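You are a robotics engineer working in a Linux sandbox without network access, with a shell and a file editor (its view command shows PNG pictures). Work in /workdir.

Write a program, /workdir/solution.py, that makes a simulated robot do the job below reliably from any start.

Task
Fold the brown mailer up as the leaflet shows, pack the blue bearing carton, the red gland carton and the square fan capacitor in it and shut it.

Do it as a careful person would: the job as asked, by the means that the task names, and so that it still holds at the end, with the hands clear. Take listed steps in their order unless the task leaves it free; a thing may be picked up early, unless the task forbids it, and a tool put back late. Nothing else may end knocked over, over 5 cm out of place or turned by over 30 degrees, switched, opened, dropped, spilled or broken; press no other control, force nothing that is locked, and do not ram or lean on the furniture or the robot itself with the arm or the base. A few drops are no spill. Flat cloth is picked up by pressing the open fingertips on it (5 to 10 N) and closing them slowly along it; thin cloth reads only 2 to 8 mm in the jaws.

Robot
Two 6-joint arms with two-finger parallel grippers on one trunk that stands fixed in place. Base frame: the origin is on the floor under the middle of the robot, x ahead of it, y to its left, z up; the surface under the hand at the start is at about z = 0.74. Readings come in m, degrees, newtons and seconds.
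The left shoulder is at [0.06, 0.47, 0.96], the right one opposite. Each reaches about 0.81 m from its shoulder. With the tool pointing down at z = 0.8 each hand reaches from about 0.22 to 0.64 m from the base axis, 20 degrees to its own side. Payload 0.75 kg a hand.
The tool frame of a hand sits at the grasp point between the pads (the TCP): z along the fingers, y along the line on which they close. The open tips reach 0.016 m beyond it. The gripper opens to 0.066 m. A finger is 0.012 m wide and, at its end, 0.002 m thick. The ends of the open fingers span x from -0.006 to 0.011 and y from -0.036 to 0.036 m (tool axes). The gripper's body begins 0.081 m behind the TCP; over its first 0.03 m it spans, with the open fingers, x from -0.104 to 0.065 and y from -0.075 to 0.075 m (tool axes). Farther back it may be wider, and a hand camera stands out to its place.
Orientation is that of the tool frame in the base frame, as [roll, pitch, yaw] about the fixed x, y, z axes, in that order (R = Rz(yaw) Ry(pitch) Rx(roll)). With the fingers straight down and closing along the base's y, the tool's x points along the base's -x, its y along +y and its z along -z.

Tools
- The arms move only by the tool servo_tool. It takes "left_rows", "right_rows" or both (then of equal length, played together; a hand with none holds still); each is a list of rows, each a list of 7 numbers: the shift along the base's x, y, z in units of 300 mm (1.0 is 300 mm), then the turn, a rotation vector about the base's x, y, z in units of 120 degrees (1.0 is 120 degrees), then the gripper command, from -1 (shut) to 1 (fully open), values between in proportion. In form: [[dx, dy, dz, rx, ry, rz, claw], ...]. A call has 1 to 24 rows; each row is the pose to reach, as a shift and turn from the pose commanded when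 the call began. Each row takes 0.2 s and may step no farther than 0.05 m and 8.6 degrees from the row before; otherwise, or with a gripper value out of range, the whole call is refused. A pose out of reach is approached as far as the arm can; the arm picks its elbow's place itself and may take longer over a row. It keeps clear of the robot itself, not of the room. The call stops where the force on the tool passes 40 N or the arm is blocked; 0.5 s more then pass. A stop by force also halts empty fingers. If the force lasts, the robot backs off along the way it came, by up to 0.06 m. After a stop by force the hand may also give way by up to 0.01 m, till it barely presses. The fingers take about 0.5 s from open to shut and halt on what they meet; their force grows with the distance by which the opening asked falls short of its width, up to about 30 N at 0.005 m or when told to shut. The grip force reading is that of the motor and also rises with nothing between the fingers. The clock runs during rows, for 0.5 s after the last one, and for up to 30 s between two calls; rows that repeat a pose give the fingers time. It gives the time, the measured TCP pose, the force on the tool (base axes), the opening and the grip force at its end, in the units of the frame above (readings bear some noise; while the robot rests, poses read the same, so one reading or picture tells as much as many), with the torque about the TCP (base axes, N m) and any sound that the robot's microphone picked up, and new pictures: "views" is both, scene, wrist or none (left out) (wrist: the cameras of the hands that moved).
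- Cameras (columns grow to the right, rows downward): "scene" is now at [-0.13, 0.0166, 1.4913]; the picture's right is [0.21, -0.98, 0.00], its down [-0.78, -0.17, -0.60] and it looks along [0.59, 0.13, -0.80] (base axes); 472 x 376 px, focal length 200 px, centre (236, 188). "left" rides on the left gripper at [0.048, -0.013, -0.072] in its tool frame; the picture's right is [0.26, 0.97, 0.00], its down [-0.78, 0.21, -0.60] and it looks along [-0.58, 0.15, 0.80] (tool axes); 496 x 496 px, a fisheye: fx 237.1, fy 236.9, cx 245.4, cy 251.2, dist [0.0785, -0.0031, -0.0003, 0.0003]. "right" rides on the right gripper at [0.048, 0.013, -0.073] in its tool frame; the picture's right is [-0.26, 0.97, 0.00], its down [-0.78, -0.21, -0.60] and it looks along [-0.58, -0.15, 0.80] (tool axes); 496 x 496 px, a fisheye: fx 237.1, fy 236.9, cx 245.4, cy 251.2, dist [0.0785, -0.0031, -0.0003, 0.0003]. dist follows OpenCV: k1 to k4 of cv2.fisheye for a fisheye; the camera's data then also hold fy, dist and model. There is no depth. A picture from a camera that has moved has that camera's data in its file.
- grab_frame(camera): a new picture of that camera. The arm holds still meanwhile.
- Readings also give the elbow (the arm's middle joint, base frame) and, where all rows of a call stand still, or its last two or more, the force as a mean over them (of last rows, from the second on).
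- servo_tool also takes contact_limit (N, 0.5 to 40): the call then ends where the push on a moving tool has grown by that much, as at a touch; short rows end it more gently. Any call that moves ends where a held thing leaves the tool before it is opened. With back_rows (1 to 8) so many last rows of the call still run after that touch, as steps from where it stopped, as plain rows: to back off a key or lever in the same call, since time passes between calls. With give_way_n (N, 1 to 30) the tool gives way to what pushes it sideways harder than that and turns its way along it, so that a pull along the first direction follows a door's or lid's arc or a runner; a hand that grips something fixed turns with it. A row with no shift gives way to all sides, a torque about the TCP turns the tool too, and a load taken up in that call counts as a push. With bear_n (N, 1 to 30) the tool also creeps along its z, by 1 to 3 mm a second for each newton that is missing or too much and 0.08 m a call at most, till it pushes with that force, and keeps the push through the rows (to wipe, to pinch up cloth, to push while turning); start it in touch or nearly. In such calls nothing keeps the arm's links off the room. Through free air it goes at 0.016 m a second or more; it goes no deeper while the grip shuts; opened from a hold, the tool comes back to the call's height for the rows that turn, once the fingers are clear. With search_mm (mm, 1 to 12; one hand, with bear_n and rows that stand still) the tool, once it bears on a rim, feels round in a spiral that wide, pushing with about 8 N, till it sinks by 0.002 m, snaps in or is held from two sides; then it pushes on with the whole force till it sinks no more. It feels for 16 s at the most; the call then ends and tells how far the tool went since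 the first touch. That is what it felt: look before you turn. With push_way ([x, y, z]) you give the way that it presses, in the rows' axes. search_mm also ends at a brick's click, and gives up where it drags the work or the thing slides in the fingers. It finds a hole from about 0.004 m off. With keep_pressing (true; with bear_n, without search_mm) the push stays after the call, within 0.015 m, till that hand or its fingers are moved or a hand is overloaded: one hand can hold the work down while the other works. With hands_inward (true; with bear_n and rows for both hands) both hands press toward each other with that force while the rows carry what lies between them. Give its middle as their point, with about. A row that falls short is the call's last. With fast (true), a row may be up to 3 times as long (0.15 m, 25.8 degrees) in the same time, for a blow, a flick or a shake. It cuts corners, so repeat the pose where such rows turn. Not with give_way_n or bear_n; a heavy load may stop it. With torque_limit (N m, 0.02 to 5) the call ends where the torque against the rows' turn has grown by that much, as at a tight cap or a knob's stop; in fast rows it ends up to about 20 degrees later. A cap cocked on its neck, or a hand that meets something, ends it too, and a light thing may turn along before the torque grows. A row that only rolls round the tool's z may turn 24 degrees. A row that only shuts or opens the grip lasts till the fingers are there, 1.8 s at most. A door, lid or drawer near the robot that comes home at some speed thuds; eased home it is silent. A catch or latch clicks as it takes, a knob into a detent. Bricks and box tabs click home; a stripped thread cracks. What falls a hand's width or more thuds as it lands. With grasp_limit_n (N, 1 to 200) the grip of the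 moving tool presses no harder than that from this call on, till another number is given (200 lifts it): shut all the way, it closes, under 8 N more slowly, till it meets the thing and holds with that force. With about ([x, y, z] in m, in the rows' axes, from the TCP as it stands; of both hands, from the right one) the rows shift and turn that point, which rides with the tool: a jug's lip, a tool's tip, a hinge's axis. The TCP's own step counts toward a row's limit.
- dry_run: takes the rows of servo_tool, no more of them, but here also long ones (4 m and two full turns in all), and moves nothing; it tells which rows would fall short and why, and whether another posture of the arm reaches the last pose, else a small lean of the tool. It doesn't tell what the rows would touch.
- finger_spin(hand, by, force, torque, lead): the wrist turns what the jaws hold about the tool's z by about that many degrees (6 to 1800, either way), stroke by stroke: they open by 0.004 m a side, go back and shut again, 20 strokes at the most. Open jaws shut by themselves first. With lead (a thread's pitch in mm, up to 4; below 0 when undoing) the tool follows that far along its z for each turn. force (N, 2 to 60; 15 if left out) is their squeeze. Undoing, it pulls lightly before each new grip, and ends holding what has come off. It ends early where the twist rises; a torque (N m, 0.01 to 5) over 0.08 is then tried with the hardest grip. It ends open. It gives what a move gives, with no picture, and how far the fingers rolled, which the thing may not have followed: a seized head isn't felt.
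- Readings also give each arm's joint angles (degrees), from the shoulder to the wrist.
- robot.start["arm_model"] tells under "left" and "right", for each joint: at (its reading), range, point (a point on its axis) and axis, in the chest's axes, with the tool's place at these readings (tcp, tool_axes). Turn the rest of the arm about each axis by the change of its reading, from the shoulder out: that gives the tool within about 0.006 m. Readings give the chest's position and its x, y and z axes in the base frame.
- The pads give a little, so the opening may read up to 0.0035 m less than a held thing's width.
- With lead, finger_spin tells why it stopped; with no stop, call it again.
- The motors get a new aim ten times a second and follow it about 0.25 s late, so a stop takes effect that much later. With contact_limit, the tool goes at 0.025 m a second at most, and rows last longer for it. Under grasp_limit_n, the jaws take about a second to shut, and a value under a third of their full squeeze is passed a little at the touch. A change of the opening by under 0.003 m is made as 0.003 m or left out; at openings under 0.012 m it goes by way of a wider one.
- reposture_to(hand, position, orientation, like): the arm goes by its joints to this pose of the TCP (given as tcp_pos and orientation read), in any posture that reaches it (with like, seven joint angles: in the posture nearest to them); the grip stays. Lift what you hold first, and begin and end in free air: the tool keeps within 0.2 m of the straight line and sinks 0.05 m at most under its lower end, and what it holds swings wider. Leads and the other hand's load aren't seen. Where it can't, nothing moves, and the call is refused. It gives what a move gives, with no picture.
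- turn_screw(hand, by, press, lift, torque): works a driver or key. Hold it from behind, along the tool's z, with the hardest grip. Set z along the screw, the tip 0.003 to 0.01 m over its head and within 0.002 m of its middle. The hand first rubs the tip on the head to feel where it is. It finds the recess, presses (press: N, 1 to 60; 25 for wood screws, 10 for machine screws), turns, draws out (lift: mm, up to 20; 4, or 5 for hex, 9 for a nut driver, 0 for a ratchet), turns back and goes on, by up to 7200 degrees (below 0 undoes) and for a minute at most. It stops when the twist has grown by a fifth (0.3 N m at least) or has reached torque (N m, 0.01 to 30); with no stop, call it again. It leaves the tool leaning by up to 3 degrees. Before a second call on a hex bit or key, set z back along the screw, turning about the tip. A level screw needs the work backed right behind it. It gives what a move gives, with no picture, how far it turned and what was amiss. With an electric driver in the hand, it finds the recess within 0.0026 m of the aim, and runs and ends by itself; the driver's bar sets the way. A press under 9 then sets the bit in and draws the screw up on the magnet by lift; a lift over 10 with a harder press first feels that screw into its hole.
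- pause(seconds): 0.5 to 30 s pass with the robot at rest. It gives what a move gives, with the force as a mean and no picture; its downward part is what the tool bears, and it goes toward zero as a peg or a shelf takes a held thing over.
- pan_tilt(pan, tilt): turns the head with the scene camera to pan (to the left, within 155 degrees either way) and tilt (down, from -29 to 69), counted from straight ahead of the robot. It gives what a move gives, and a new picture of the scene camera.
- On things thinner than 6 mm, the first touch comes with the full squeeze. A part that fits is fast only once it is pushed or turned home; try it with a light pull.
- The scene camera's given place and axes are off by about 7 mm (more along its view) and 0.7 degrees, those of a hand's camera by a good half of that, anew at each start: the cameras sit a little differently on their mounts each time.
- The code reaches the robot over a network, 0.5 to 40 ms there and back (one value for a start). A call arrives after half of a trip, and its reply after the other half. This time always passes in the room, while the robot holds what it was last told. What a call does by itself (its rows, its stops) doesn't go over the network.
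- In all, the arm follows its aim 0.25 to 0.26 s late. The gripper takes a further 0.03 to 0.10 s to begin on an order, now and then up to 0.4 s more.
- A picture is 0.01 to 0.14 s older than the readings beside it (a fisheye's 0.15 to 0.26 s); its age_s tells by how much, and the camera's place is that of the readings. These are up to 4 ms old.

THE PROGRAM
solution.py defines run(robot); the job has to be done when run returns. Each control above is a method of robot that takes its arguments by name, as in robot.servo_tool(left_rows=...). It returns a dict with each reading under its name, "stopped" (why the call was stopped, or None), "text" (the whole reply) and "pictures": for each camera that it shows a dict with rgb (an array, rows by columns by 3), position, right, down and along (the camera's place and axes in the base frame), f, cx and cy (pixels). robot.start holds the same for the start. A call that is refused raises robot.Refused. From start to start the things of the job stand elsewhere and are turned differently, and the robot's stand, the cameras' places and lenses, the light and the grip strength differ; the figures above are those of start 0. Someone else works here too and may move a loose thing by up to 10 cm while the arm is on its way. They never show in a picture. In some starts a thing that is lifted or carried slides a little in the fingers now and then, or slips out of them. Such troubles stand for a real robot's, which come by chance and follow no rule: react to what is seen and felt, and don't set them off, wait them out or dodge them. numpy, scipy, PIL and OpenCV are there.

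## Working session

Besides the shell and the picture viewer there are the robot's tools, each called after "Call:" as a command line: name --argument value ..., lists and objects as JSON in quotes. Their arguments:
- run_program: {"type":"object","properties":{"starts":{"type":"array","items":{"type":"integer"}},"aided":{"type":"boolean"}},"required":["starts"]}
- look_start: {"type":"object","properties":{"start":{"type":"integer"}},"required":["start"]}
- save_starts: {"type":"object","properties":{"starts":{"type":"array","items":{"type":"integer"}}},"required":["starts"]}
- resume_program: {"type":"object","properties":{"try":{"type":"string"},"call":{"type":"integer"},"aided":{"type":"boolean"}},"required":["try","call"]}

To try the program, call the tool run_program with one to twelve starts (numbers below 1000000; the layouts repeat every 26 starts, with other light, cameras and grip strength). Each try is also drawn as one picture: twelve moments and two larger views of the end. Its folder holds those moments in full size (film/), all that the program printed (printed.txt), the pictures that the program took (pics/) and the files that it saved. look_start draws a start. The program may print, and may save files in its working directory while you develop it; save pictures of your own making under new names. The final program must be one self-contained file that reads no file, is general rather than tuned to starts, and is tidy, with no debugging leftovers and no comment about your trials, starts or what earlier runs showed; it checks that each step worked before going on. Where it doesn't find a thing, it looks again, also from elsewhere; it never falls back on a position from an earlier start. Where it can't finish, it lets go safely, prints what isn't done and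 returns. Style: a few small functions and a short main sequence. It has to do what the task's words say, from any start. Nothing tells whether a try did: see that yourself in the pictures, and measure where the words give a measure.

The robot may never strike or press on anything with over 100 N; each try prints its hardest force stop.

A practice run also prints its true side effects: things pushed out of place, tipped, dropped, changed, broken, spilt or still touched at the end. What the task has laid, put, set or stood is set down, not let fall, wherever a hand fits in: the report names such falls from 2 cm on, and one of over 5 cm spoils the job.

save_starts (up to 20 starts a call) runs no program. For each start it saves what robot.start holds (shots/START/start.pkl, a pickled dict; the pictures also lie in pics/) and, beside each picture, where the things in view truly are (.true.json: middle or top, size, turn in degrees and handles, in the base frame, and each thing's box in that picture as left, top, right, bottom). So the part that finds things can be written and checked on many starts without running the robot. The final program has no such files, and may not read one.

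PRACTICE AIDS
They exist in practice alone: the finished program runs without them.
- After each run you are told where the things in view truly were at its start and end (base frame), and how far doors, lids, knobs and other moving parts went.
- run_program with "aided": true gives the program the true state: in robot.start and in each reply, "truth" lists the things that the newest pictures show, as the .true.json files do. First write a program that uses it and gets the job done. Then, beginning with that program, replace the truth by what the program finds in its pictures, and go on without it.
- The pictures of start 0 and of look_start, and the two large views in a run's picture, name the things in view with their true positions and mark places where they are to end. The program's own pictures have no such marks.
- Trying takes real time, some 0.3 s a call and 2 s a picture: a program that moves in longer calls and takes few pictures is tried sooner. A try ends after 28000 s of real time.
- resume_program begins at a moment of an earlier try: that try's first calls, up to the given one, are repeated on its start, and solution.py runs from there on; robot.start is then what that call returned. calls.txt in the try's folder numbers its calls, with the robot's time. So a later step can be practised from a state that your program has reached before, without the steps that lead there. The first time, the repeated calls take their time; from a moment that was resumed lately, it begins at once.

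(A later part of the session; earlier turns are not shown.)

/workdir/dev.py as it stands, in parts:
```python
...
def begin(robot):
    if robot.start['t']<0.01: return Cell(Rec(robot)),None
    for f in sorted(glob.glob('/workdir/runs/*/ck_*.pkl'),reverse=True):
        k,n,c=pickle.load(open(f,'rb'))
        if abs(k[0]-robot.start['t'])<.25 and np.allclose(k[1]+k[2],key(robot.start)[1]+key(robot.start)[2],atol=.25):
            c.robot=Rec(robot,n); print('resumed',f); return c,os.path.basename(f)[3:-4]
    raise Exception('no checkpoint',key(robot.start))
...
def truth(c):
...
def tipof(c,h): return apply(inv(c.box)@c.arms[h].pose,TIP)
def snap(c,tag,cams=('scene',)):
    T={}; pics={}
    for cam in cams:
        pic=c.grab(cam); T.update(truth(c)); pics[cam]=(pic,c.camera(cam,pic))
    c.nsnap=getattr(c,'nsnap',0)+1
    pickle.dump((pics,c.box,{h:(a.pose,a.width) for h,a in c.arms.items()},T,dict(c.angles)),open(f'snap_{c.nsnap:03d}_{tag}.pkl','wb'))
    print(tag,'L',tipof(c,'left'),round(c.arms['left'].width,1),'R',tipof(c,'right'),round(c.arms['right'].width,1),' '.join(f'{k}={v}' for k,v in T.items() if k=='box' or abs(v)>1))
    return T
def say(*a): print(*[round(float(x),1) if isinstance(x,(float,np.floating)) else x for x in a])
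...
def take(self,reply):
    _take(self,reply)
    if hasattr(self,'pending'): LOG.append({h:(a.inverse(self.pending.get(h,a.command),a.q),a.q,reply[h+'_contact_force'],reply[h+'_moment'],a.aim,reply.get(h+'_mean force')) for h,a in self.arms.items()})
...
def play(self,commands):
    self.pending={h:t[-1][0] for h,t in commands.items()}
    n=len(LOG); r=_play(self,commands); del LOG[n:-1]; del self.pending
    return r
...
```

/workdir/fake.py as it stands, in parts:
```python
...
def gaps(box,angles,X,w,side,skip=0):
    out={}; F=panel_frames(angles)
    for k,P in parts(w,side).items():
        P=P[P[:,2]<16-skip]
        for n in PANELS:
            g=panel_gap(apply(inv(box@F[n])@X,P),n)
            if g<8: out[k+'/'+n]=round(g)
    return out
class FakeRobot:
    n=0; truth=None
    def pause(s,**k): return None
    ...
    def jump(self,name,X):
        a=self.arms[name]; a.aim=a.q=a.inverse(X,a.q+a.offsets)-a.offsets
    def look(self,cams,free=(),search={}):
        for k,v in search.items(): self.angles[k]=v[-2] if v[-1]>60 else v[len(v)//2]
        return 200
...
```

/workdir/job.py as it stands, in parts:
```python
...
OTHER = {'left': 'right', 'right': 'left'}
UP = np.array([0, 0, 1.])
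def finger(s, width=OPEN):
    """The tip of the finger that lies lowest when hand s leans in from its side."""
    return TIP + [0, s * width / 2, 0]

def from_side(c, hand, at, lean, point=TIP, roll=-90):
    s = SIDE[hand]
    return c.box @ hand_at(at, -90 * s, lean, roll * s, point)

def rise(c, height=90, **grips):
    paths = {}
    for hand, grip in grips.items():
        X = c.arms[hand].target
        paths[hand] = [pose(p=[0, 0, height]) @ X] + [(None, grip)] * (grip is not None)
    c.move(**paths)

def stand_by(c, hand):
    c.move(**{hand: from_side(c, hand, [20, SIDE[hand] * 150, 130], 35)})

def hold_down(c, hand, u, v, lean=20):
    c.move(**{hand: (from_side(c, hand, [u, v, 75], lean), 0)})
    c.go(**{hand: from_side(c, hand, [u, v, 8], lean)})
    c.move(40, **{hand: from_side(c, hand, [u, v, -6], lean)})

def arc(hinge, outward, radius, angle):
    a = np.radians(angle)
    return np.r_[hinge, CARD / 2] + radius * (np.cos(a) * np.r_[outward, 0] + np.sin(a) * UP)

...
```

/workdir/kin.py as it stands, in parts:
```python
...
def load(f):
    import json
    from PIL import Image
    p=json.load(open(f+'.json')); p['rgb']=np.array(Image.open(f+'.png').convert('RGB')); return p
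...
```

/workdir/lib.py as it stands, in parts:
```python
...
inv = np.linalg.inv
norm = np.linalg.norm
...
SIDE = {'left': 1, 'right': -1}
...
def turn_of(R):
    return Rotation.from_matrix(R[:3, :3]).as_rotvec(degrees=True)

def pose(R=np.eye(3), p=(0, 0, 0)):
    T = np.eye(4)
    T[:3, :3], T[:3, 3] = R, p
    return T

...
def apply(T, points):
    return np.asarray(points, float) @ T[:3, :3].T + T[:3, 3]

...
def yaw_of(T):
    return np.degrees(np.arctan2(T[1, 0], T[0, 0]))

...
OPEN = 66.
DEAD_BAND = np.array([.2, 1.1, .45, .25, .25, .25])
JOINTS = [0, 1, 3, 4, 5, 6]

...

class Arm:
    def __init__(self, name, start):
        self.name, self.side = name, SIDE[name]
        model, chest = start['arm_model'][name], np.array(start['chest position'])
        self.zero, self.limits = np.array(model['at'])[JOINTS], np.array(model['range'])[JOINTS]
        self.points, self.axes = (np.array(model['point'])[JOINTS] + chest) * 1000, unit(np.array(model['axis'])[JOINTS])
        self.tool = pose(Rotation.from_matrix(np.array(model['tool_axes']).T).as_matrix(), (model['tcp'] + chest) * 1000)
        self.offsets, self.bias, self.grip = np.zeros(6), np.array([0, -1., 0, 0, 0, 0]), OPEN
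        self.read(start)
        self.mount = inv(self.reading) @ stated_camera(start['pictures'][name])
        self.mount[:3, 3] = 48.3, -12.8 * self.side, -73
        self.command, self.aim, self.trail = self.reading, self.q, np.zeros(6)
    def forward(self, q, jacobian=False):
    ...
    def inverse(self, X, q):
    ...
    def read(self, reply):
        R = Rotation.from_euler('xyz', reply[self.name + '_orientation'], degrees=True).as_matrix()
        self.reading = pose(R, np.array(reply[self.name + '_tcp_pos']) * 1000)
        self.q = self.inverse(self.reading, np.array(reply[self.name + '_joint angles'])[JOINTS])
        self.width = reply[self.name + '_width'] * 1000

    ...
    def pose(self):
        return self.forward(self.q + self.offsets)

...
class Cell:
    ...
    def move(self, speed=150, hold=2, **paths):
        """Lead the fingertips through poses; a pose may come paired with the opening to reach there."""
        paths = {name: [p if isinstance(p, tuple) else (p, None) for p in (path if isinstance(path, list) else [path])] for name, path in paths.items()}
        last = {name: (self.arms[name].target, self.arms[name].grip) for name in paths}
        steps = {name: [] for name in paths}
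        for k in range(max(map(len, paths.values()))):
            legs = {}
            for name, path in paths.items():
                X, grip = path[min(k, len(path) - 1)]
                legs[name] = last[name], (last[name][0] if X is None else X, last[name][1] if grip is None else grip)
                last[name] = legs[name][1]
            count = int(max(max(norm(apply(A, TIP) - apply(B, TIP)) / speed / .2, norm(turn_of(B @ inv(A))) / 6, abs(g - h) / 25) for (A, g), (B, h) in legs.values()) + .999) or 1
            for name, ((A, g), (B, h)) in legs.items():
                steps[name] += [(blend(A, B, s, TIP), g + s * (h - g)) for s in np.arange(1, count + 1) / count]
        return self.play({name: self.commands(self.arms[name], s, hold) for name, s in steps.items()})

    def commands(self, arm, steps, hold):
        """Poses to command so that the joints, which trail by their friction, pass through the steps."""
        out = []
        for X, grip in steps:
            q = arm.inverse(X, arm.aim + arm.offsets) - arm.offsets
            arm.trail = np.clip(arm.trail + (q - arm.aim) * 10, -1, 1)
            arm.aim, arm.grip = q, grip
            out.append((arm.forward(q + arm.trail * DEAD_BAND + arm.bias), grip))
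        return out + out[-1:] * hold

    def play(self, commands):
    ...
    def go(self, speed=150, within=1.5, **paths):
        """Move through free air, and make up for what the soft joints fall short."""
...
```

```bash
cd /workdir
python3 - <<'EOF'
s=open('lib.py').read()
s=s.replace("JOINTS = [0, 1, 3","STIFFNESS = np.array([1.05, 2.05, 3.5, .175, .65, .175])\nJOINTS = [0, 1, 3")
s=s.replace("""            out.append((arm.forward(q + arm.trail * DEAD_BAND + arm.bias), grip))
""","""            strain = np.degrees(arm.forward(q, True)[1][3:]).T @ arm.load / 1000 / STIFFNESS
            out.append((arm.forward(q + arm.trail * DEAD_BAND + arm.bias + strain), grip))
""")
s=s.replace("class Arm:\n","class Arm:\n    load = np.zeros(3)\n\n")
open('lib.py','w').write(s)
s=open('job.py').read()
a=s.index("def hold_down"); b=s.index("def arc(")
s=s[:a]+'''def hold_down(c, hand, u, v, lean=20, force=10):
    c.move(**{hand: (from_side(c, hand, [u, v, 75], lean), 0)})
    c.go(**{hand: from_side(c, hand, [u, v, 8], lean)})
    c.move(30, 0, **{hand: from_side(c, hand, [u, v, 2.5], lean)})
    c.arms[hand].load = -force * UP
    c.move(**{hand: (None, None)})

'''+s[b:]
s=s.replace("        X = c.arms[hand].target\n","        X, c.arms[hand].load = c.arms[hand].target, np.zeros(3)\n")
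open('job.py','w').write(s)
EOF
cat > solution.py <<'EOF'
import sys; sys.path.insert(0,'/workdir')
from job import *
def where(c,h,tag):
    o=OTHER[h]; p=apply(inv(c.box)@c.arms[h].pose,finger(SIDE[h])); t=apply(inv(c.box)@c.arms[h].target,finger(SIDE[h]))
    say(tag,'aim',t,'at',p,'r',np.hypot(abs(p[1])-95,p[2]-1.5),'F',np.array(c.reply[h+'_contact_force']),'holder',tipof(c,o),np.array(c.reply[o+'_contact_force']))
def run(robot):
    c,at=begin(robot)
    stand_by(c,'left'); stand_by(c,'right')
    for hand in ('right','left'):
        s=SIDE[hand]; length=52.3; name=hand+' back ear'
        hold_down(c,OTHER[hand],83,-35*s)
        at=lambda r,a,dz=0:from_side(c,hand,arc((83,95*s),(0,s),r,a)+UP*dz,55,finger(s))
        c.move(**{hand: (at(length + 60, 35), OPEN)})
        c.go(**{hand: at(length + 12, 8)})
        n = c.look([hand]); say('look', n, c.box[:2, 3], yaw_of(c.box),truth(c)['box'])
        c.go(40, .5, **{hand: at(length + 2.5, 3)})
        for r,a,dz in ((2.5,0,-1.5),(-2.5,0,0),(-3,4,0),(-3.5,10,0),(-4,18,0),(-4.5,27,0),(-5,36,0),(-5.5,45,0)):
            c.move(20,0,**{hand:at(length+r,a,dz)}) if 'fake' in sys.argv[0] else (c.move(20,0,**{hand:at(length+r,a,dz)}),where(c,hand,a))
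        snap(c,'lift',(hand,))
        c.move(60, **{hand: [at(length + 8, 42), at(length + 12, 8)]})
        n = c.look([hand], search={name: np.arange(0, 50, 5)}); say('look', n, c.box[:2, 3], yaw_of(c.box), c.angles[name])
        c.move(**{hand: at(length + 60, 35)}); stand_by(c,hand); rise(c,80,**{OTHER[hand]:None}); stand_by(c,OTHER[hand])
EOF
sed -i "s/^    n=0; truth=None/    n=0; truth=[dict(name='brown mailer',centre=0,yaw=0,tilt=0)]/" fake.py; python3 fake.py cal
```

```text
  run:13 {'l dq': 15}
  stand_by:21 {'l dq': 15}
```

Call:
resume_program --try "012_start12" --call 22 --aided true

```text
start 12: the program crashed; ended at 54 s after 28 calls; force stops 0; side effects: spares box back is still touched; picture: runs/015_start12/film.png
truly, at the start (base frame, m): brown mailer middle [0.346, -0.017, 0.741], turned -84.0 degrees; blue bearing carton middle [0.673, 0.179, 0.748], turned -92.0 degrees; brown mailer inside top [0.35, -0.017, 0.743], turned -84.0 degrees; red gland carton middle [0.477, 0.211, 0.749], turned 100.0 degrees; square fan capacitor middle [0.595, -0.32, 0.748], turned 16.0 degrees; brown mailer right outer wall middle [0.358, -0.146, 0.741], turned to -0.0 degrees (shut 90.0, open 0.0); brown mailer right front ear middle [0.271, -0.145, 0.741], turned to -0.0 degrees (shut 90.0, open 0.0); brown mailer right wall top middle [0.362, -0.181, 0.741], turned to 0.0 degrees (shut 90.0, open 0.0); brown mailer right inner wall middle [0.365, -0.215, 0.741], turned to 0.0 degrees (shut 90.0, open 0.0); brown mailer right back ear middle [0.443, -0.128, 0.741], turned to 0.0 degrees (shut 90.0, open 0.0); brown mailer front wall middle [0.258, -0.026, 0.741], turned to -0.0 degrees (shut 90.0, open 0.0); brown mailer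 back wall middle [0.433, -0.009, 0.741], turned to -0.0 degrees (shut 90.0, open 0.0); brown mailer left outer wall middle [0.333, 0.112, 0.741], turned to -0.0 degrees (shut 90.0, open 0.0); brown mailer left wall top middle [0.33, 0.147, 0.741], turned to 0.0 degrees (shut 90.0, open 0.0); brown mailer left inner wall middle [0.326, 0.181, 0.741], turned to 0.0 degrees (shut 90.0, open 0.0); brown mailer right lid wing middle [0.53, -0.11, 0.741], turned to 0.0 degrees (shut 90.0, open 0.0)
truly, at the end (base frame, m): brown mailer middle [0.346, -0.017, 0.742], turned -84.0 degrees; blue bearing carton middle [0.673, 0.179, 0.748], turned -92.0 degrees; brown mailer inside top [0.35, -0.017, 0.743], turned -84.0 degrees; red gland carton middle [0.477, 0.211, 0.749], turned 100.0 degrees; square fan capacitor middle [0.595, -0.32, 0.748], turned 16.0 degrees; brown mailer back wall middle [0.433, -0.009, 0.741], turned to 0.0 degrees (shut 90.0, open 0.0); brown mailer left back ear middle [0.42, 0.111, 0.742], turned to 0.1 degrees (shut 90.0, open 0.0); brown mailer lid middle [0.519, 0.0, 0.741], turned to 0.0 degrees (shut 90.0, open 0.0); brown mailer left lid wing middle [0.509, 0.11, 0.742], turned to 0.1 degrees (shut 90.0, open 0.0); brown mailer left outer wall middle [0.333, 0.112, 0.742], turned to 0.0 degrees (shut 90.0, open 0.0); brown mailer right wall top middle [0.362, -0.181, 0.742], turned to -0.0 degrees (shut 90.0, open 0.0); brown mailer right outer wall middle [0.358, -0.146, 0.742], turned to 0.0 degrees (shut 90.0, open 0.0); brown mailer right inner wall middle [0.365, -0.215, 0.742], turned to -0.0 degrees (shut 90.0, open 0.0); brown mailer left wall top middle [0.33, 0.147, 0.742], turned to -0.0 degrees (shut 90.0, open 0.0); brown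 mailer right back ear middle [0.443, -0.128, 0.742], turned to 0.6 degrees (shut 90.0, open 0.0); brown mailer right lid wing middle [0.53, -0.11, 0.742], turned to 0.0 degrees (shut 90.0, open 0.0)
truly, parts that move: brown mailer right outer wall turns from 90 (shut) to 0 (open) degrees: -0 at the start, -0 to -0 on the way, 0 at the end; brown mailer right front ear turns from 90 (shut) to 0 (open) degrees: -0 at the start, -0 to -0 on the way, -0 at the end; brown mailer right wall top turns from 90 (shut) to 0 (open) degrees: 0 at the start, 0 to 0 on the way, -0 at the end; brown mailer right inner wall turns from 90 (shut) to 0 (open) degrees: 0 at the start, 0 to 0 on the way, -0 at the end; brown mailer right back ear turns from 90 (shut) to 0 (open) degrees: 0 at the start, 0 to 0.6 on the way, 0.6 at the end; brown mailer front wall turns from 90 (shut) to 0 (open) degrees: -0 at the start, -0 to -0 on the way, -0 at the end; brown mailer back wall turns from 90 (shut) to 0 (open) degrees: -0 at the start, -0 to -0 on the way, 0 at the end; brown mailer left outer wall turns from 90 (shut) to 0 (open) degrees: -0 at the start, -0 to -0 on the way, 0 at the end
2.8 -149.9    2.2] r 54.9 F [-14.3  -8.   11.1] holder [82.4 32.3  3.2] [-7.7  5.3 22. ]
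0 aim [  83.  -144.8    1.5] at [  86.2 -148.6    2.9] r 53.6 F [-4.9 -6.7  2.8] holder [82.4 32.3  3.3] [-7.8  4.7 23.1]
4 aim [  83.  -144.2    4.9] at [  85.1 -148.6    3.7] r 53.6 F [ 6.8 -0.5 -8.2] holder [82.4 32.3  3.3] [-7.1  6.  23.7]
10 aim [  83.  -143.1   10. ] at [  83.1 -145.5    8.8] r 51.0 F [11.   4.7 -8.3] holder [82.4 32.3  3.3] [-6.7  5.7 23.2]
18 aim [  83.  -140.9   16.4] at [  81.3 -142.4   15.3] r 49.4 F [10.5  3.9 -8.9] holder [82.4 32.3  3.3] [-6.5  5.1 23.3]
27 aim [  83.  -137.6   23.2] at [  80.2 -140.    21. ] r 49.0 F [ 1.2  0.6 -6.3] holder [82.4 32.3  3.3] [-7.2  4.8 23.7]
36 aim [  83.  -133.3   29.3] at [  82.2 -134.4   28.3] r 47.6 F [-0.4 -1.5 -7.9] holder [82.4 32.3  3.3] [-6.4  5.4 24. ]
45 aim [  83.  -128.1   34.6] at [  82.2 -129.    33.4] r 46.6 F [-1.3 -1.9 -6.3] holder [82.4 32.3  3.3] [-6.3  4.9 23.8]
lift L [82.4 32.3  3.3] 0.0 R [  82.2 -110.    60.4] 66.1 box=([0.346, -0.017, 0.742], 6.0, 0)
look 261 [352.4 -16.6] 5.1 5.8
Traceback (most recent call last):
  File "solution.py", line 22, in run
    c.move(**{hand: at(length + 60, 35)}); stand_by(c,hand); rise(c,80,**{OTHER[hand]:None}); stand_by(c,OTHER[hand])
                                                             ~~~~^^^^^^^^^^^^^^^^^^^^^^^^^^^
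  File "/workdir/job.py", line 18, in rise
    c.move(**paths)
    ~~~~~~^^^^^^^^^
  File "/workdir/lib.py", line 374, in move
    return self.play({name: self.commands(self.arms[name], s, hold) for name, s in steps.items()})
           ~~~~~~~~~^^^^^^^^^^^^^^^^^^^^^^^^^^^^^^^^^^^^^^^^^^^^^^^^^^^^^^^^^^^^^^^^^^^^^^^^^^^^^^
  File "/workdir/dev.py", line 55, in play
    n=len(LOG); r=_play(self,commands); del LOG[n:-1]; del self.pending
                  ~~~~~^^^^^^^^^^^^^^^
  File "/workdir/lib.py", line 393, in play
    self.take(self.robot.servo_tool(**rows))
              ~~~~~~~~~~~~~~~~~~~~~^^^^^^^^
  File "/workdir/dev.py", line 10, in g
    r=f(**a); s.n+=1
Refused: row 1 steps farther than a row can; nothing moved
```

```bash
cd /workdir && cat > solution.py <<'EOF'
import sys; sys.path.insert(0,'/workdir')
from job import *
def run(robot):
    c,at=begin(robot)
    stand_by(c,'left'); stand_by(c,'right')
    h='left'; a=c.arms[h]; out=[]
    def rec(tag):
        r=c.robot.pause(seconds=2); c.take(r)
        out.append((tag,a.inverse(a.command,a.q),a.q,r[h+'_contact_force'],r[h+'_moment']))
    def cmd(q): c.play({h:[(a.forward(q),0)]})
    for z in (30,0):
        X=lambda z:from_side(c,h,[0,260,z],25)
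        c.move(left=(X(60),0)); c.go(left=X(z+6)); c.move(30,left=X(z-.5))
        if z==0: a.load=-14*UP; c.move(left=(None,None))
        q0=a.inverse(a.command,a.q); rec('0')
        for j in range(6):
            for d in (.3,.6,.3,0,-.3,-.6,0):
                cmd(q0+np.eye(6)[j]*d*[1,1,.7,2,1.5,2][j]); rec(j)
    pickle.dump(out,open('log.pkl','wb'))
EOF
cat > t4.py <<'EOF'
from job import *
import glob
np.set_printoptions(precision=2)
c=pickle.load(open('runs/012_start12/ck_cal.pkl','rb'))[2]; a=c.arms['left']
out=pickle.load(open(sorted(glob.glob('runs/*/log.pkl'))[-1],'rb'))
for tag,qc,q,F,M in out:
    if tag=='0': q0=q;qc0=qc
    T,J=a.forward(q,True); tau=-(J[:3].T@np.array(M)+np.degrees(J[3:]).T@np.array(F)/1000)
    if tag!=5: print(tag,qc-q,tau,(T-a.forward(q0))[:3,3].round(1))
EOF
```

```text
(no output)
```

Call:
resume_program --try "012_start12" --call 22

```text
start 12: the program ran to its end; ended at 322 s after 183 calls; force stops 1, the hardest at 52 N; side effects: none; picture: runs/016_start12/film.png
truly, at the start (base frame, m): brown mailer middle [0.346, -0.017, 0.741], turned -84.0 degrees; blue bearing carton middle [0.673, 0.179, 0.748], turned -92.0 degrees; brown mailer inside top [0.35, -0.017, 0.743], turned -84.0 degrees; red gland carton middle [0.477, 0.211, 0.749], turned 100.0 degrees; square fan capacitor middle [0.595, -0.32, 0.748], turned 16.0 degrees; brown mailer right outer wall middle [0.358, -0.146, 0.741], turned to -0.0 degrees (shut 90.0, open 0.0); brown mailer right front ear middle [0.271, -0.145, 0.741], turned to -0.0 degrees (shut 90.0, open 0.0); brown mailer right wall top middle [0.362, -0.181, 0.741], turned to 0.0 degrees (shut 90.0, open 0.0); brown mailer right inner wall middle [0.365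, -0.215, 0.741], turned to 0.0 degrees (shut 90.0, open 0.0); brown mailer right back ear middle [0.443, -0.128, 0.741], turned to 0.0 degrees (shut 90.0, open 0.0); brown mailer front wall middle [0.258, -0.026, 0.741], turned to -0.0 degrees (shut 90.0, open 0.0); brown mailer back wall middle [0.433, -0.009, 0.741], turned to -0.0 degrees (shut 90.0, open 0.0); brown mailer left outer wall middle [0.333, 0.112, 0.741], turned to -0.0 degrees (shut 90.0, open 0.0); brown mailer left wall top middle [0.33, 0.147, 0.741], turned to 0.0 degrees (shut 90.0, open 0.0); brown mailer left inner wall middle [0.326, 0.181, 0.741], turned to 0.0 degrees (shut 90.0, open 0.0); brown mailer right lid wing middle [0.53, -0.11, 0.741], turned to 0.0 degrees (shut 90.0, open 0.0)
truly, at the end (base frame, m): brown mailer middle [0.346, -0.017, 0.741], turned -84.0 degrees; blue bearing carton middle [0.673, 0.179, 0.748], turned -92.0 degrees; brown mailer inside top [0.35, -0.017, 0.743], turned -84.0 degrees; red gland carton middle [0.477, 0.211, 0.749], turned 100.0 degrees; square fan capacitor middle [0.595, -0.32, 0.748], turned 16.0 degrees; brown mailer left inner wall middle [0.326, 0.181, 0.741], turned to 0.0 degrees (shut 90.0, open 0.0); brown mailer left wall top middle [0.33, 0.147, 0.741], turned to 0.0 degrees (shut 90.0, open 0.0); brown mailer left outer wall middle [0.333, 0.112, 0.741], turned to -0.0 degrees (shut 90.0, open 0.0); brown mailer right wall top middle [0.362, -0.181, 0.741], turned to 0.0 degrees (shut 90.0, open 0.0); brown mailer right outer wall middle [0.358, -0.146, 0.741], turned to -0.0 degrees (shut 90.0, open 0.0); brown mailer right inner wall middle [0.365, -0.215, 0.741], turned to 0.0 degrees (shut 90.0, open 0.0); brown mailer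 right back ear middle [0.443, -0.128, 0.741], turned to 0.0 degrees (shut 90.0, open 0.0); brown mailer left back ear middle [0.42, 0.111, 0.741], turned to 0.0 degrees (shut 90.0, open 0.0); brown mailer left front ear middle [0.248, 0.094, 0.741], turned to -0.0 degrees (shut 90.0, open 0.0); brown mailer right front ear middle [0.271, -0.145, 0.741], turned to -0.0 degrees (shut 90.0, open 0.0); brown mailer right lid wing middle [0.53, -0.11, 0.741], turned to 0.0 degrees (shut 90.0, open 0.0)
truly, parts that move: brown mailer right outer wall turns from 90 (shut) to 0 (open) degrees: -0 at the start, -0 to -0 on the way, -0 at the end; brown mailer right front ear turns from 90 (shut) to 0 (open) degrees: -0 at the start, -0 to -0 on the way, -0 at the end; brown mailer right wall top turns from 90 (shut) to 0 (open) degrees: 0 at the start, 0 to 0 on the way, 0 at the end; brown mailer right inner wall turns from 90 (shut) to 0 (open) degrees: 0 at the start, 0 to 0 on the way, 0 at the end; brown mailer right back ear turns from 90 (shut) to 0 (open) degrees: 0 at the start, 0 to 0 on the way, 0 at the end; brown mailer front wall turns from 90 (shut) to 0 (open) degrees: -0 at the start, -0 to -0 on the way, -0 at the end; brown mailer back wall turns from 90 (shut) to 0 (open) degrees: -0 at the start, -0 to -0 on the way, -0 at the end; brown mailer left outer wall turns from 90 (shut) to 0 (open) degrees: -0 at the start, -0 to -0 on the way, -0 at the end
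resumed /workdir/runs/012_start12/ck_cal.pkl
   !! 180.4 ['stopped in row 3 (left hand): the force on the tool passed its limit at 52 N (the readings are from after the stop); the commanded pose is now the measured one']
```

```bash
cd /workdir && python3 t4.py
```

```text
0 [-0.03 -0.05 -0.43 -0.41  0.04  0.44] [-0.33  1.15 -0.07  0.01 -0.67  0.05] [0. 0. 0.]
0 [ 0.14 -0.19 -0.29  0.36 -0.12 -0.17] [-0.35  0.13 -2.29  0.26 -0.77 -0.06] [-1.  -0.1 -0.8]
0 [ 0.26 -0.26 -0.19  0.34 -0.07 -0.32] [-0.24  0.19 -1.87  0.23 -0.74 -0.05] [-1.  -1.1 -0.9]
0 [ 0.01 -0.32 -0.12  0.42 -0.18 -0.41] [-0.28  0.51 -0.53 -0.03 -0.35 -0.05] [-0.9 -1.1 -1. ]
0 [ 0.1  -0.33 -0.12  0.01 -0.17  0.31] [-0.19  0.7  -0.61 -0.04 -0.63 -0.08] [ 0.9  0.2 -0.8]
0 [-0.14 -0.39 -0.17 -0.08  0.06  0.13] [-0.24  0.38  0.07 -0.17 -0.42 -0.08] [ 1.4  0.9 -1.4]
0 [ 0.03 -0.33 -0.24 -0.51  0.03  0.71] [-0.38  1.29  1.31 -0.23 -0.12  0.08] [ 3.1  2.7 -1. ]
0 [ 0.1  -0.38 -0.3  -0.54  0.22  0.8 ] [ 0.3   0.58  0.52 -0.15 -0.07 -0.06] [ 1.1  0.7 -1.6]
1 [ 0.11 -0.14 -0.28 -0.11  0.15  0.27] [-0.3   0.67 -1.07  0.07 -0.54 -0.05] [ 0.6  1.2 -2.1]
1 [ 0.02 -0.03 -0.23  0.14  0.14 -0.07] [-0.23  0.5  -0.85  0.03 -0.45 -0.06] [-0.1  1.2 -3.2]
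1 [ 0.06 -0.46 -0.13  0.55  0.09 -0.65] [-0.38 -0.3  -1.69  0.21 -0.48 -0.02] [ 0.   1.7 -3.9]
1 [-0.04 -0.78 -0.11  0.31  0.11 -0.52] [0.8  0.42 0.66 0.07 0.28 0.06] [-0.1  0.9 -3.8]
1 [ 0.01 -1.03 -0.11  0.23 -0.   -0.34] [-0.33 -0.35 -0.39  0.15  0.09  0.1 ] [-0.1  0.8 -3.4]
1 [ 0.01 -1.28 -0.14  0.38  0.14 -0.53] [ 0.36 -0.31  1.29 -0.13  0.52  0.04] [ 0.2  1.2 -3.4]
1 [-0.05 -0.6  -0.19  0.14  0.21 -0.33] [ 0.06  0.4   1.07 -0.1   0.09  0.08] [ 0.2  0.8 -3. ]
2 [-0.01 -0.6  -0.05 -0.12  0.17  0.04] [-0.26  0.71  1.11 -0.14  0.24  0.07] [-0.1  0.8 -3. ]
2 [ 0.04 -0.67  0.1  -0.26  0.13  0.22] [ 0.02  0.86  2.23 -0.3   0.65  0.07] [-0.5  1.1 -3.5]
2 [ 0.09 -0.69 -0.16 -0.29  0.06  0.28] [-0.32  0.04  0.13 -0.14  0.07 -0.04] [-0.9  1.4 -3.7]
2 [ 0.07 -0.67 -0.31 -0.01  0.09 -0.11] [-0.28 -0.24 -1.07  0.1  -0.21 -0.03] [-0.6  1.5 -3.6]
2 [ 0.09 -0.69 -0.42 -0.08  0.01 -0.06] [-0.21 -0.65 -1.54  0.19 -0.42 -0.04] [-0.1  1.1 -3.3]
2 [ 0.04 -0.68 -0.41  0.63 -0.   -0.91] [ 0.   -1.07 -2.54  0.37 -0.41 -0.07] [ 0.7  1.  -3. ]
2 [ 0.07 -0.66 -0.09 -0.34  0.03  0.26] [ 0.24  0.99  1.79 -0.2   0.22  0.07] [ 0.9  0.2 -2.6]
3 [ 0.01 -0.64 -0.16  0.12  0.06 -0.09] [ 0.19  0.06 -0.03  0.08  0.1   0.04] [ 0.5  0.  -2.6]
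3 [ 0.03 -0.65 -0.16  0.69  0.01 -0.4 ] [0.01 0.13 0.35 0.09 0.21 0.11] [ 0.4  0.  -2.6]
3 [ 0.01 -0.66 -0.18 -0.18  0.06 -0.02] [ 0.26  0.61  1.13 -0.14  0.12  0.04] [ 0.5 -0.3 -2.6]
3 [ 0.01 -0.6  -0.26  0.12  0.09 -0.42] [-0.01  0.08  0.78 -0.11  0.14  0.01] [-0.4  1.1 -3.1]
3 [ 0.01 -0.63 -0.26  0.24  0.17 -0.06] [-0.59 -0.24 -0.91  0.11 -0.37  0.03] [-0.7  2.2 -3.8]
3 [ 0.06 -0.64 -0.24 -0.26  0.06  0.07] [-0.23  0.24  0.75 -0.08  0.2   0.06] [-0.8  2.4 -3.8]
3 [ 0.08 -0.63 -0.18  0.17 -0.11  0.07] [-0.64 -0.06 -1.02  0.15 -0.33  0.04] [-0.3  1.  -2.9]
4 [ 0.07 -0.64 -0.1   0.29  0.21 -0.34] [-0.   -0.23 -0.97  0.09 -0.12 -0.07] [-0.3  0.7 -2.7]
4 [-0.02 -0.65 -0.03  1.   -0.04 -0.87] [-0.14 -0.6  -1.83  0.25 -0.31 -0.06] [-2.9  0.2 -2.6]
4 [ 0.06 -0.63 -0.02  0.22 -0.26 -0.4 ] [-0.15  0.4  -0.3   0.1  -0.46  0.06] [-1.3 -0.3 -2.1]
4 [ 0.04 -0.71  0.03  0.24 -0.36 -0.16] [-0.31  0.71 -0.12  0.05 -0.55  0.08] [-0.1  0.  -2.6]
4 [-0.01 -0.67  0.06  0.67 -0.38 -0.98] [ 0.26  0.03 -0.22 -0.02 -0.22 -0.07] [ 1.1  0.7 -2.8]
4 [-0.06 -0.68 -0.06  0.52 -0.04 -0.63] [ 0.41  0.57  1.39 -0.13  0.33  0.05] [ 2.7  1.7 -3.6]
4 [-0.11 -0.66 -0.11  0.07  0.07 -0.08] [-0.1   0.51  0.43  0.    0.19  0.08] [ 0.   0.  -2.9]
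0 [ 0.04  0.01 -0.    0.29 -0.01 -0.14] [-0.31  0.06 -0.45  0.01 -0.12 -0.02] [0. 0. 0.]
0 [ 0.35 -0.03  0.05  0.4  -0.1  -0.27] [ 0.23  0.38 -0.27  0.18 -0.04  0.09] [-0.1 -0.1 -0.1]
0 [ 0.22 -0.1   0.01 -0.18  0.02 -0.  ] [ 0.42  0.23  0.31 -0.1  -0.04 -0.07] [-1.4 -2.3 -0.4]
0 [-0.05 -0.13  0.01  0.01  0.07  0.08] [-0.07  0.42  0.17 -0.15 -0.2  -0.09] [-1.4 -1.8 -0.7]
0 [ 0.19 -0.15 -0.06 -0.71  0.12  0.76] [-0.33  0.49  0.18 -0.12 -0.11 -0.05] [ 0.9  0.3 -0.7]
0 [ 0.05 -0.14 -0.02 -0.09  0.08 -0.03] [-0.16  0.15  0.12 -0.11 -0.29 -0.04] [ 1.2  1.5 -0.8]
0 [-0.01 -0.16 -0.09 -0.27  0.15  0.34] [-0.25  0.45 -0.05 -0.11 -0.33 -0.06] [ 1.9  2.8 -1.1]
0 [ 0.42 -0.2  -0.05 -0.12  0.02  0.27] [ 0.09  0.63  0.26 -0.03  0.14  0.01] [ 0.9  1.9 -1.2]
1 [ 0.29  0.07  0.01  0.4   0.02 -0.5 ] [ 0.    0.79 -1.16  0.11 -0.32 -0.08] [ 0.3  1.7 -1.5]
1 [ 0.29  0.37 -0.05  0.03  0.09  0.12] [ 1.02  2.48 -0.04  0.23 -0.14  0.09] [ 0.4  1.6 -1.5]
1 [ 0.3   0.04  0.07  0.53 -0.03 -0.54] [ 0.37  0.88 -1.55  0.23 -0.3  -0.06] [ 0.4  1.6 -1.5]
1 [ 0.38 -0.3   0.09  0.42 -0.18 -0.4 ] [-0.12  0.59 -0.49  0.06 -0.13 -0.02] [ 0.4  1.6 -1.5]
1 [ 0.26 -0.55  0.07  0.26 -0.03 -0.43] [ 0.47 -0.54 -0.32  0.1   0.18 -0.01] [ 0.5  1.1 -1.3]
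1 [ 0.18 -0.77  0.02  0.38  0.12 -0.56] [ 1.11 -0.65  0.71  0.11  0.76  0.09] [ 0.4  1.2 -1.2]
1 [ 0.18 -0.21  0.08 -0.27  0.05  0.06] [ 0.02  0.04 -0.77  0.07  0.   -0.06] [ 1.1  0.2 -0.8]
2 [ 0.21 -0.16  0.1  -0.68  0.01  0.59] [ 0.38  1.02  2.29 -0.35  0.47  0.  ] [ 0.3  0.4 -0.8]
2 [ 0.24 -0.21  0.3  -0.06  0.04 -0.32] [ 0.5   0.56  1.04 -0.22  0.51 -0.06] [-0.3  1.4 -1.5]
2 [ 0.23 -0.21  0.   -0.7   0.07  0.55] [ 0.25  0.73  1.43 -0.16  0.24  0.07] [-0.3  1.  -1.4]
2 [ 0.22 -0.25 -0.1  -0.21 -0.03  0.13] [ 0.09 -0.14 -0.93  0.09 -0.15 -0.08] [-0.4  1.  -1.5]
2 [ 0.16 -0.25 -0.13  0.54 -0.03 -0.81] [-0.06 -0.57 -2.12  0.29 -0.35 -0.07] [ 0.   0.9 -1.4]
2 [ 0.14 -0.24 -0.18  0.54 -0.06 -0.85] [-0.52 -0.91 -2.88  0.4  -0.76 -0.05] [ 1.   0.2 -0.9]
2 [ 0.15 -0.19  0.15 -0.32 -0.02  0.04] [ 0.69  0.79  1.7  -0.18  0.37  0.04] [ 1.4 -0.4 -0.4]
3 [ 0.12 -0.2   0.14 -0.11 -0.01 -0.16] [ 0.07  0.13  0.6  -0.15  0.09 -0.05] [ 1.5 -0.9 -0.3]
3 [ 0.08 -0.19  0.04 -0.3   0.06  0.06] [ 0.16  0.    0.6  -0.13  0.22 -0.04] [ 1.6 -1.5 -0.1]
3 [ 0.07 -0.22 -0.01  0.01  0.08 -0.52] [-0.1  -0.02 -0.38  0.03 -0.02 -0.01] [ 0.3 -0.3 -1. ]
3 [ 0.06 -0.18  0.06  0.59 -0.01 -0.74] [ 0.15 -0.07  0.   -0.05 -0.04 -0.04] [-0.3  0.5 -1.1]
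3 [ 0.1  -0.19  0.02 -0.5   0.    0.47] [-0.25  0.72  0.72 -0.11 -0.06  0.03] [-0.   0.3 -1. ]
3 [ 0.16 -0.17  0.08 -0.05 -0.11 -0.24] [-0.42  0.46  0.81 -0.31  0.02 -0.11] [-0.5  1.3 -1.2]
3 [ 0.12 -0.21  0.08  0.39 -0.02 -0.14] [-0.06  0.44  0.12  0.1  -0.27  0.13] [ 0.1  0.5 -1.1]
4 [ 0.11 -0.24  0.14  0.52  0.34 -0.33] [-0.16  0.49  0.29 -0.    0.05  0.05] [-0.   0.3 -1.1]
4 [ 0.14 -0.19  0.05 -0.1   0.17  0.05] [ 0.06  0.62  1.06 -0.03  0.4   0.12] [-1.6 -1.1 -0.2]
4 [ 0.21 -0.2  -0.05 -0.09  0.03  0.14] [ 0.37  0.27  0.67 -0.17  0.08 -0.07] [-1.2  0.1 -0.8]
4 [ 0.26 -0.24  0.04  0.19 -0.37  0.05] [-0.33 -0.24 -0.53 -0.   -0.29 -0.05] [-0.6  0.5 -1. ]
4 [ 0.28 -0.2   0.01  0.36 -0.55 -0.31] [-0.27  0.33  0.33 -0.14 -0.34 -0.04] [-0.   1.3 -1.2]
4 [ 0.12 -0.15 -0.13 -0.01 -0.59 -0.04] [ 0.03  1.92 -0.1   0.14 -0.85  0.1 ] [ 0.1  1.3 -1.4]
4 [ 0.21 -0.15 -0.11 -0.    0.1  -0.15] [-0.26 -0.43 -0.82  0.03 -0.09 -0.08] [-0.   1.3 -1.2]
```

```bash
cd /workdir && python3 - <<'EOF'
s=open('lib.py').read()
s=s.replace("np.array([1.05, 2.05, 3.5, .175, .65, .175])","np.array([1.5, 4.6, 6, .3, 1.2, .3])")
s=s.replace("""            strain = np.degrees(arm.forward(q, True)[1][3:]).T @ arm.load / 1000 / STIFFNESS
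""","""            arm.borne = arm.borne + np.clip(arm.load - arm.borne, -3, 3)
            strain = np.degrees(arm.forward(q, True)[1][3:]).T @ arm.borne / 1000 / STIFFNESS
""")
s=s.replace("    load = np.zeros(3)\n","    load = borne = np.zeros(3)\n")
s=s.replace("        for X, grip in steps:\n            q = arm.inverse(X, arm.aim + arm.offsets) - arm.offsets\n            arm.trail","        for X, grip in steps + steps[-1:] * hold:\n            q = arm.inverse(X, arm.aim + arm.offsets) - arm.offsets\n            arm.trail")
s=s.replace("        return out + out[-1:] * hold\n","        return out\n")
s=s.replace("norm(turn_of(B @ inv(A))) / 6,","norm(turn_of(B @ inv(A))) / 5.5,")
open('lib.py','w').write(s)
s=open('job.py').read()
s=s.replace("force=10","force=12").replace("    c.move(**{hand: (None, None)})\n","    c.move(hold=4, **{hand: (None, None)})\n")
s=s.replace("paths[hand] = [pose(p=[0, 0, height]) @ X]","paths[hand] = [X, X, X, pose(p=[0, 0, height]) @ X]")
open('job.py','w').write(s)
EOF
cat > solution.py <<'EOF'
import sys; sys.path.insert(0,'/workdir')
from job import *
def where(c,h,tag):
    if 'fake' in sys.argv[0]: return
    o=OTHER[h]; p=apply(inv(c.box)@c.arms[h].pose,finger(SIDE[h])); t=apply(inv(c.box)@c.arms[h].target,finger(SIDE[h]))
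    say(tag,p-t,'z',p[2],'r',np.hypot(abs(p[1])-95,p[2]-1.5),np.array(c.reply[h+'_contact_force']).round())
def run(robot):
    c,at=begin(robot)
    stand_by(c,'left'); stand_by(c,'right')
    for hand in ('right','left'):
      for part,u,uh in (('back',83,83),('front',-83,-83)):
        s=SIDE[hand]; length=52.3; name=hand+' '+part+' ear'
        hold_down(c,OTHER[hand],uh,-35*s)
        at=lambda r,a,dz=0:from_side(c,hand,arc((u,95*s),(0,s),r,a)+UP*dz,58,finger(s))
        c.move(**{hand: (at(length + 60, 35), OPEN)})
        c.go(**{hand: at(length + 12, 8)})
        n = c.look([hand]); say(name, n, c.box[:2, 3], yaw_of(c.box),c.reply[OTHER[hand]+'_contact_force'])
        c.go(40, .5, **{hand: at(length + 6, 3)})
        c.go(20, .4, **{hand: at(length + 3, 0, .9)}); where(c,hand,'hover')
        for r,a,dz in ((-2,0,.9),(-7,0,.9),(-8,8,0),(-8,20,0),(-8,45,0)):
            c.move(20,0,**{hand:at(length+r,a,dz)}); where(c,hand,a)
        c.move(60, **{hand: [at(length + 8, 42), at(length + 12, 8)]})
        n = c.look([hand], search={name: np.arange(0, 50, 5)}); say('look', n, c.box[:2, 3], yaw_of(c.box), c.angles[name],{k:v for k,v in truth(c).items() if k=='box' or v>1})
        c.move(**{hand: at(length + 60, 35)}); stand_by(c,hand); rise(c,80,**{OTHER[hand]:None}); stand_by(c,OTHER[hand])
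EOF
python3 fake.py cal
```

```text
  run:15 {'l dq': 17}
  run:16 {'l plate fish': 15}
  run:18 {'l plate fish': 15}
  run:22 {'l plate fish': 15}
  stand_by:21 {'l dq': 17}
```

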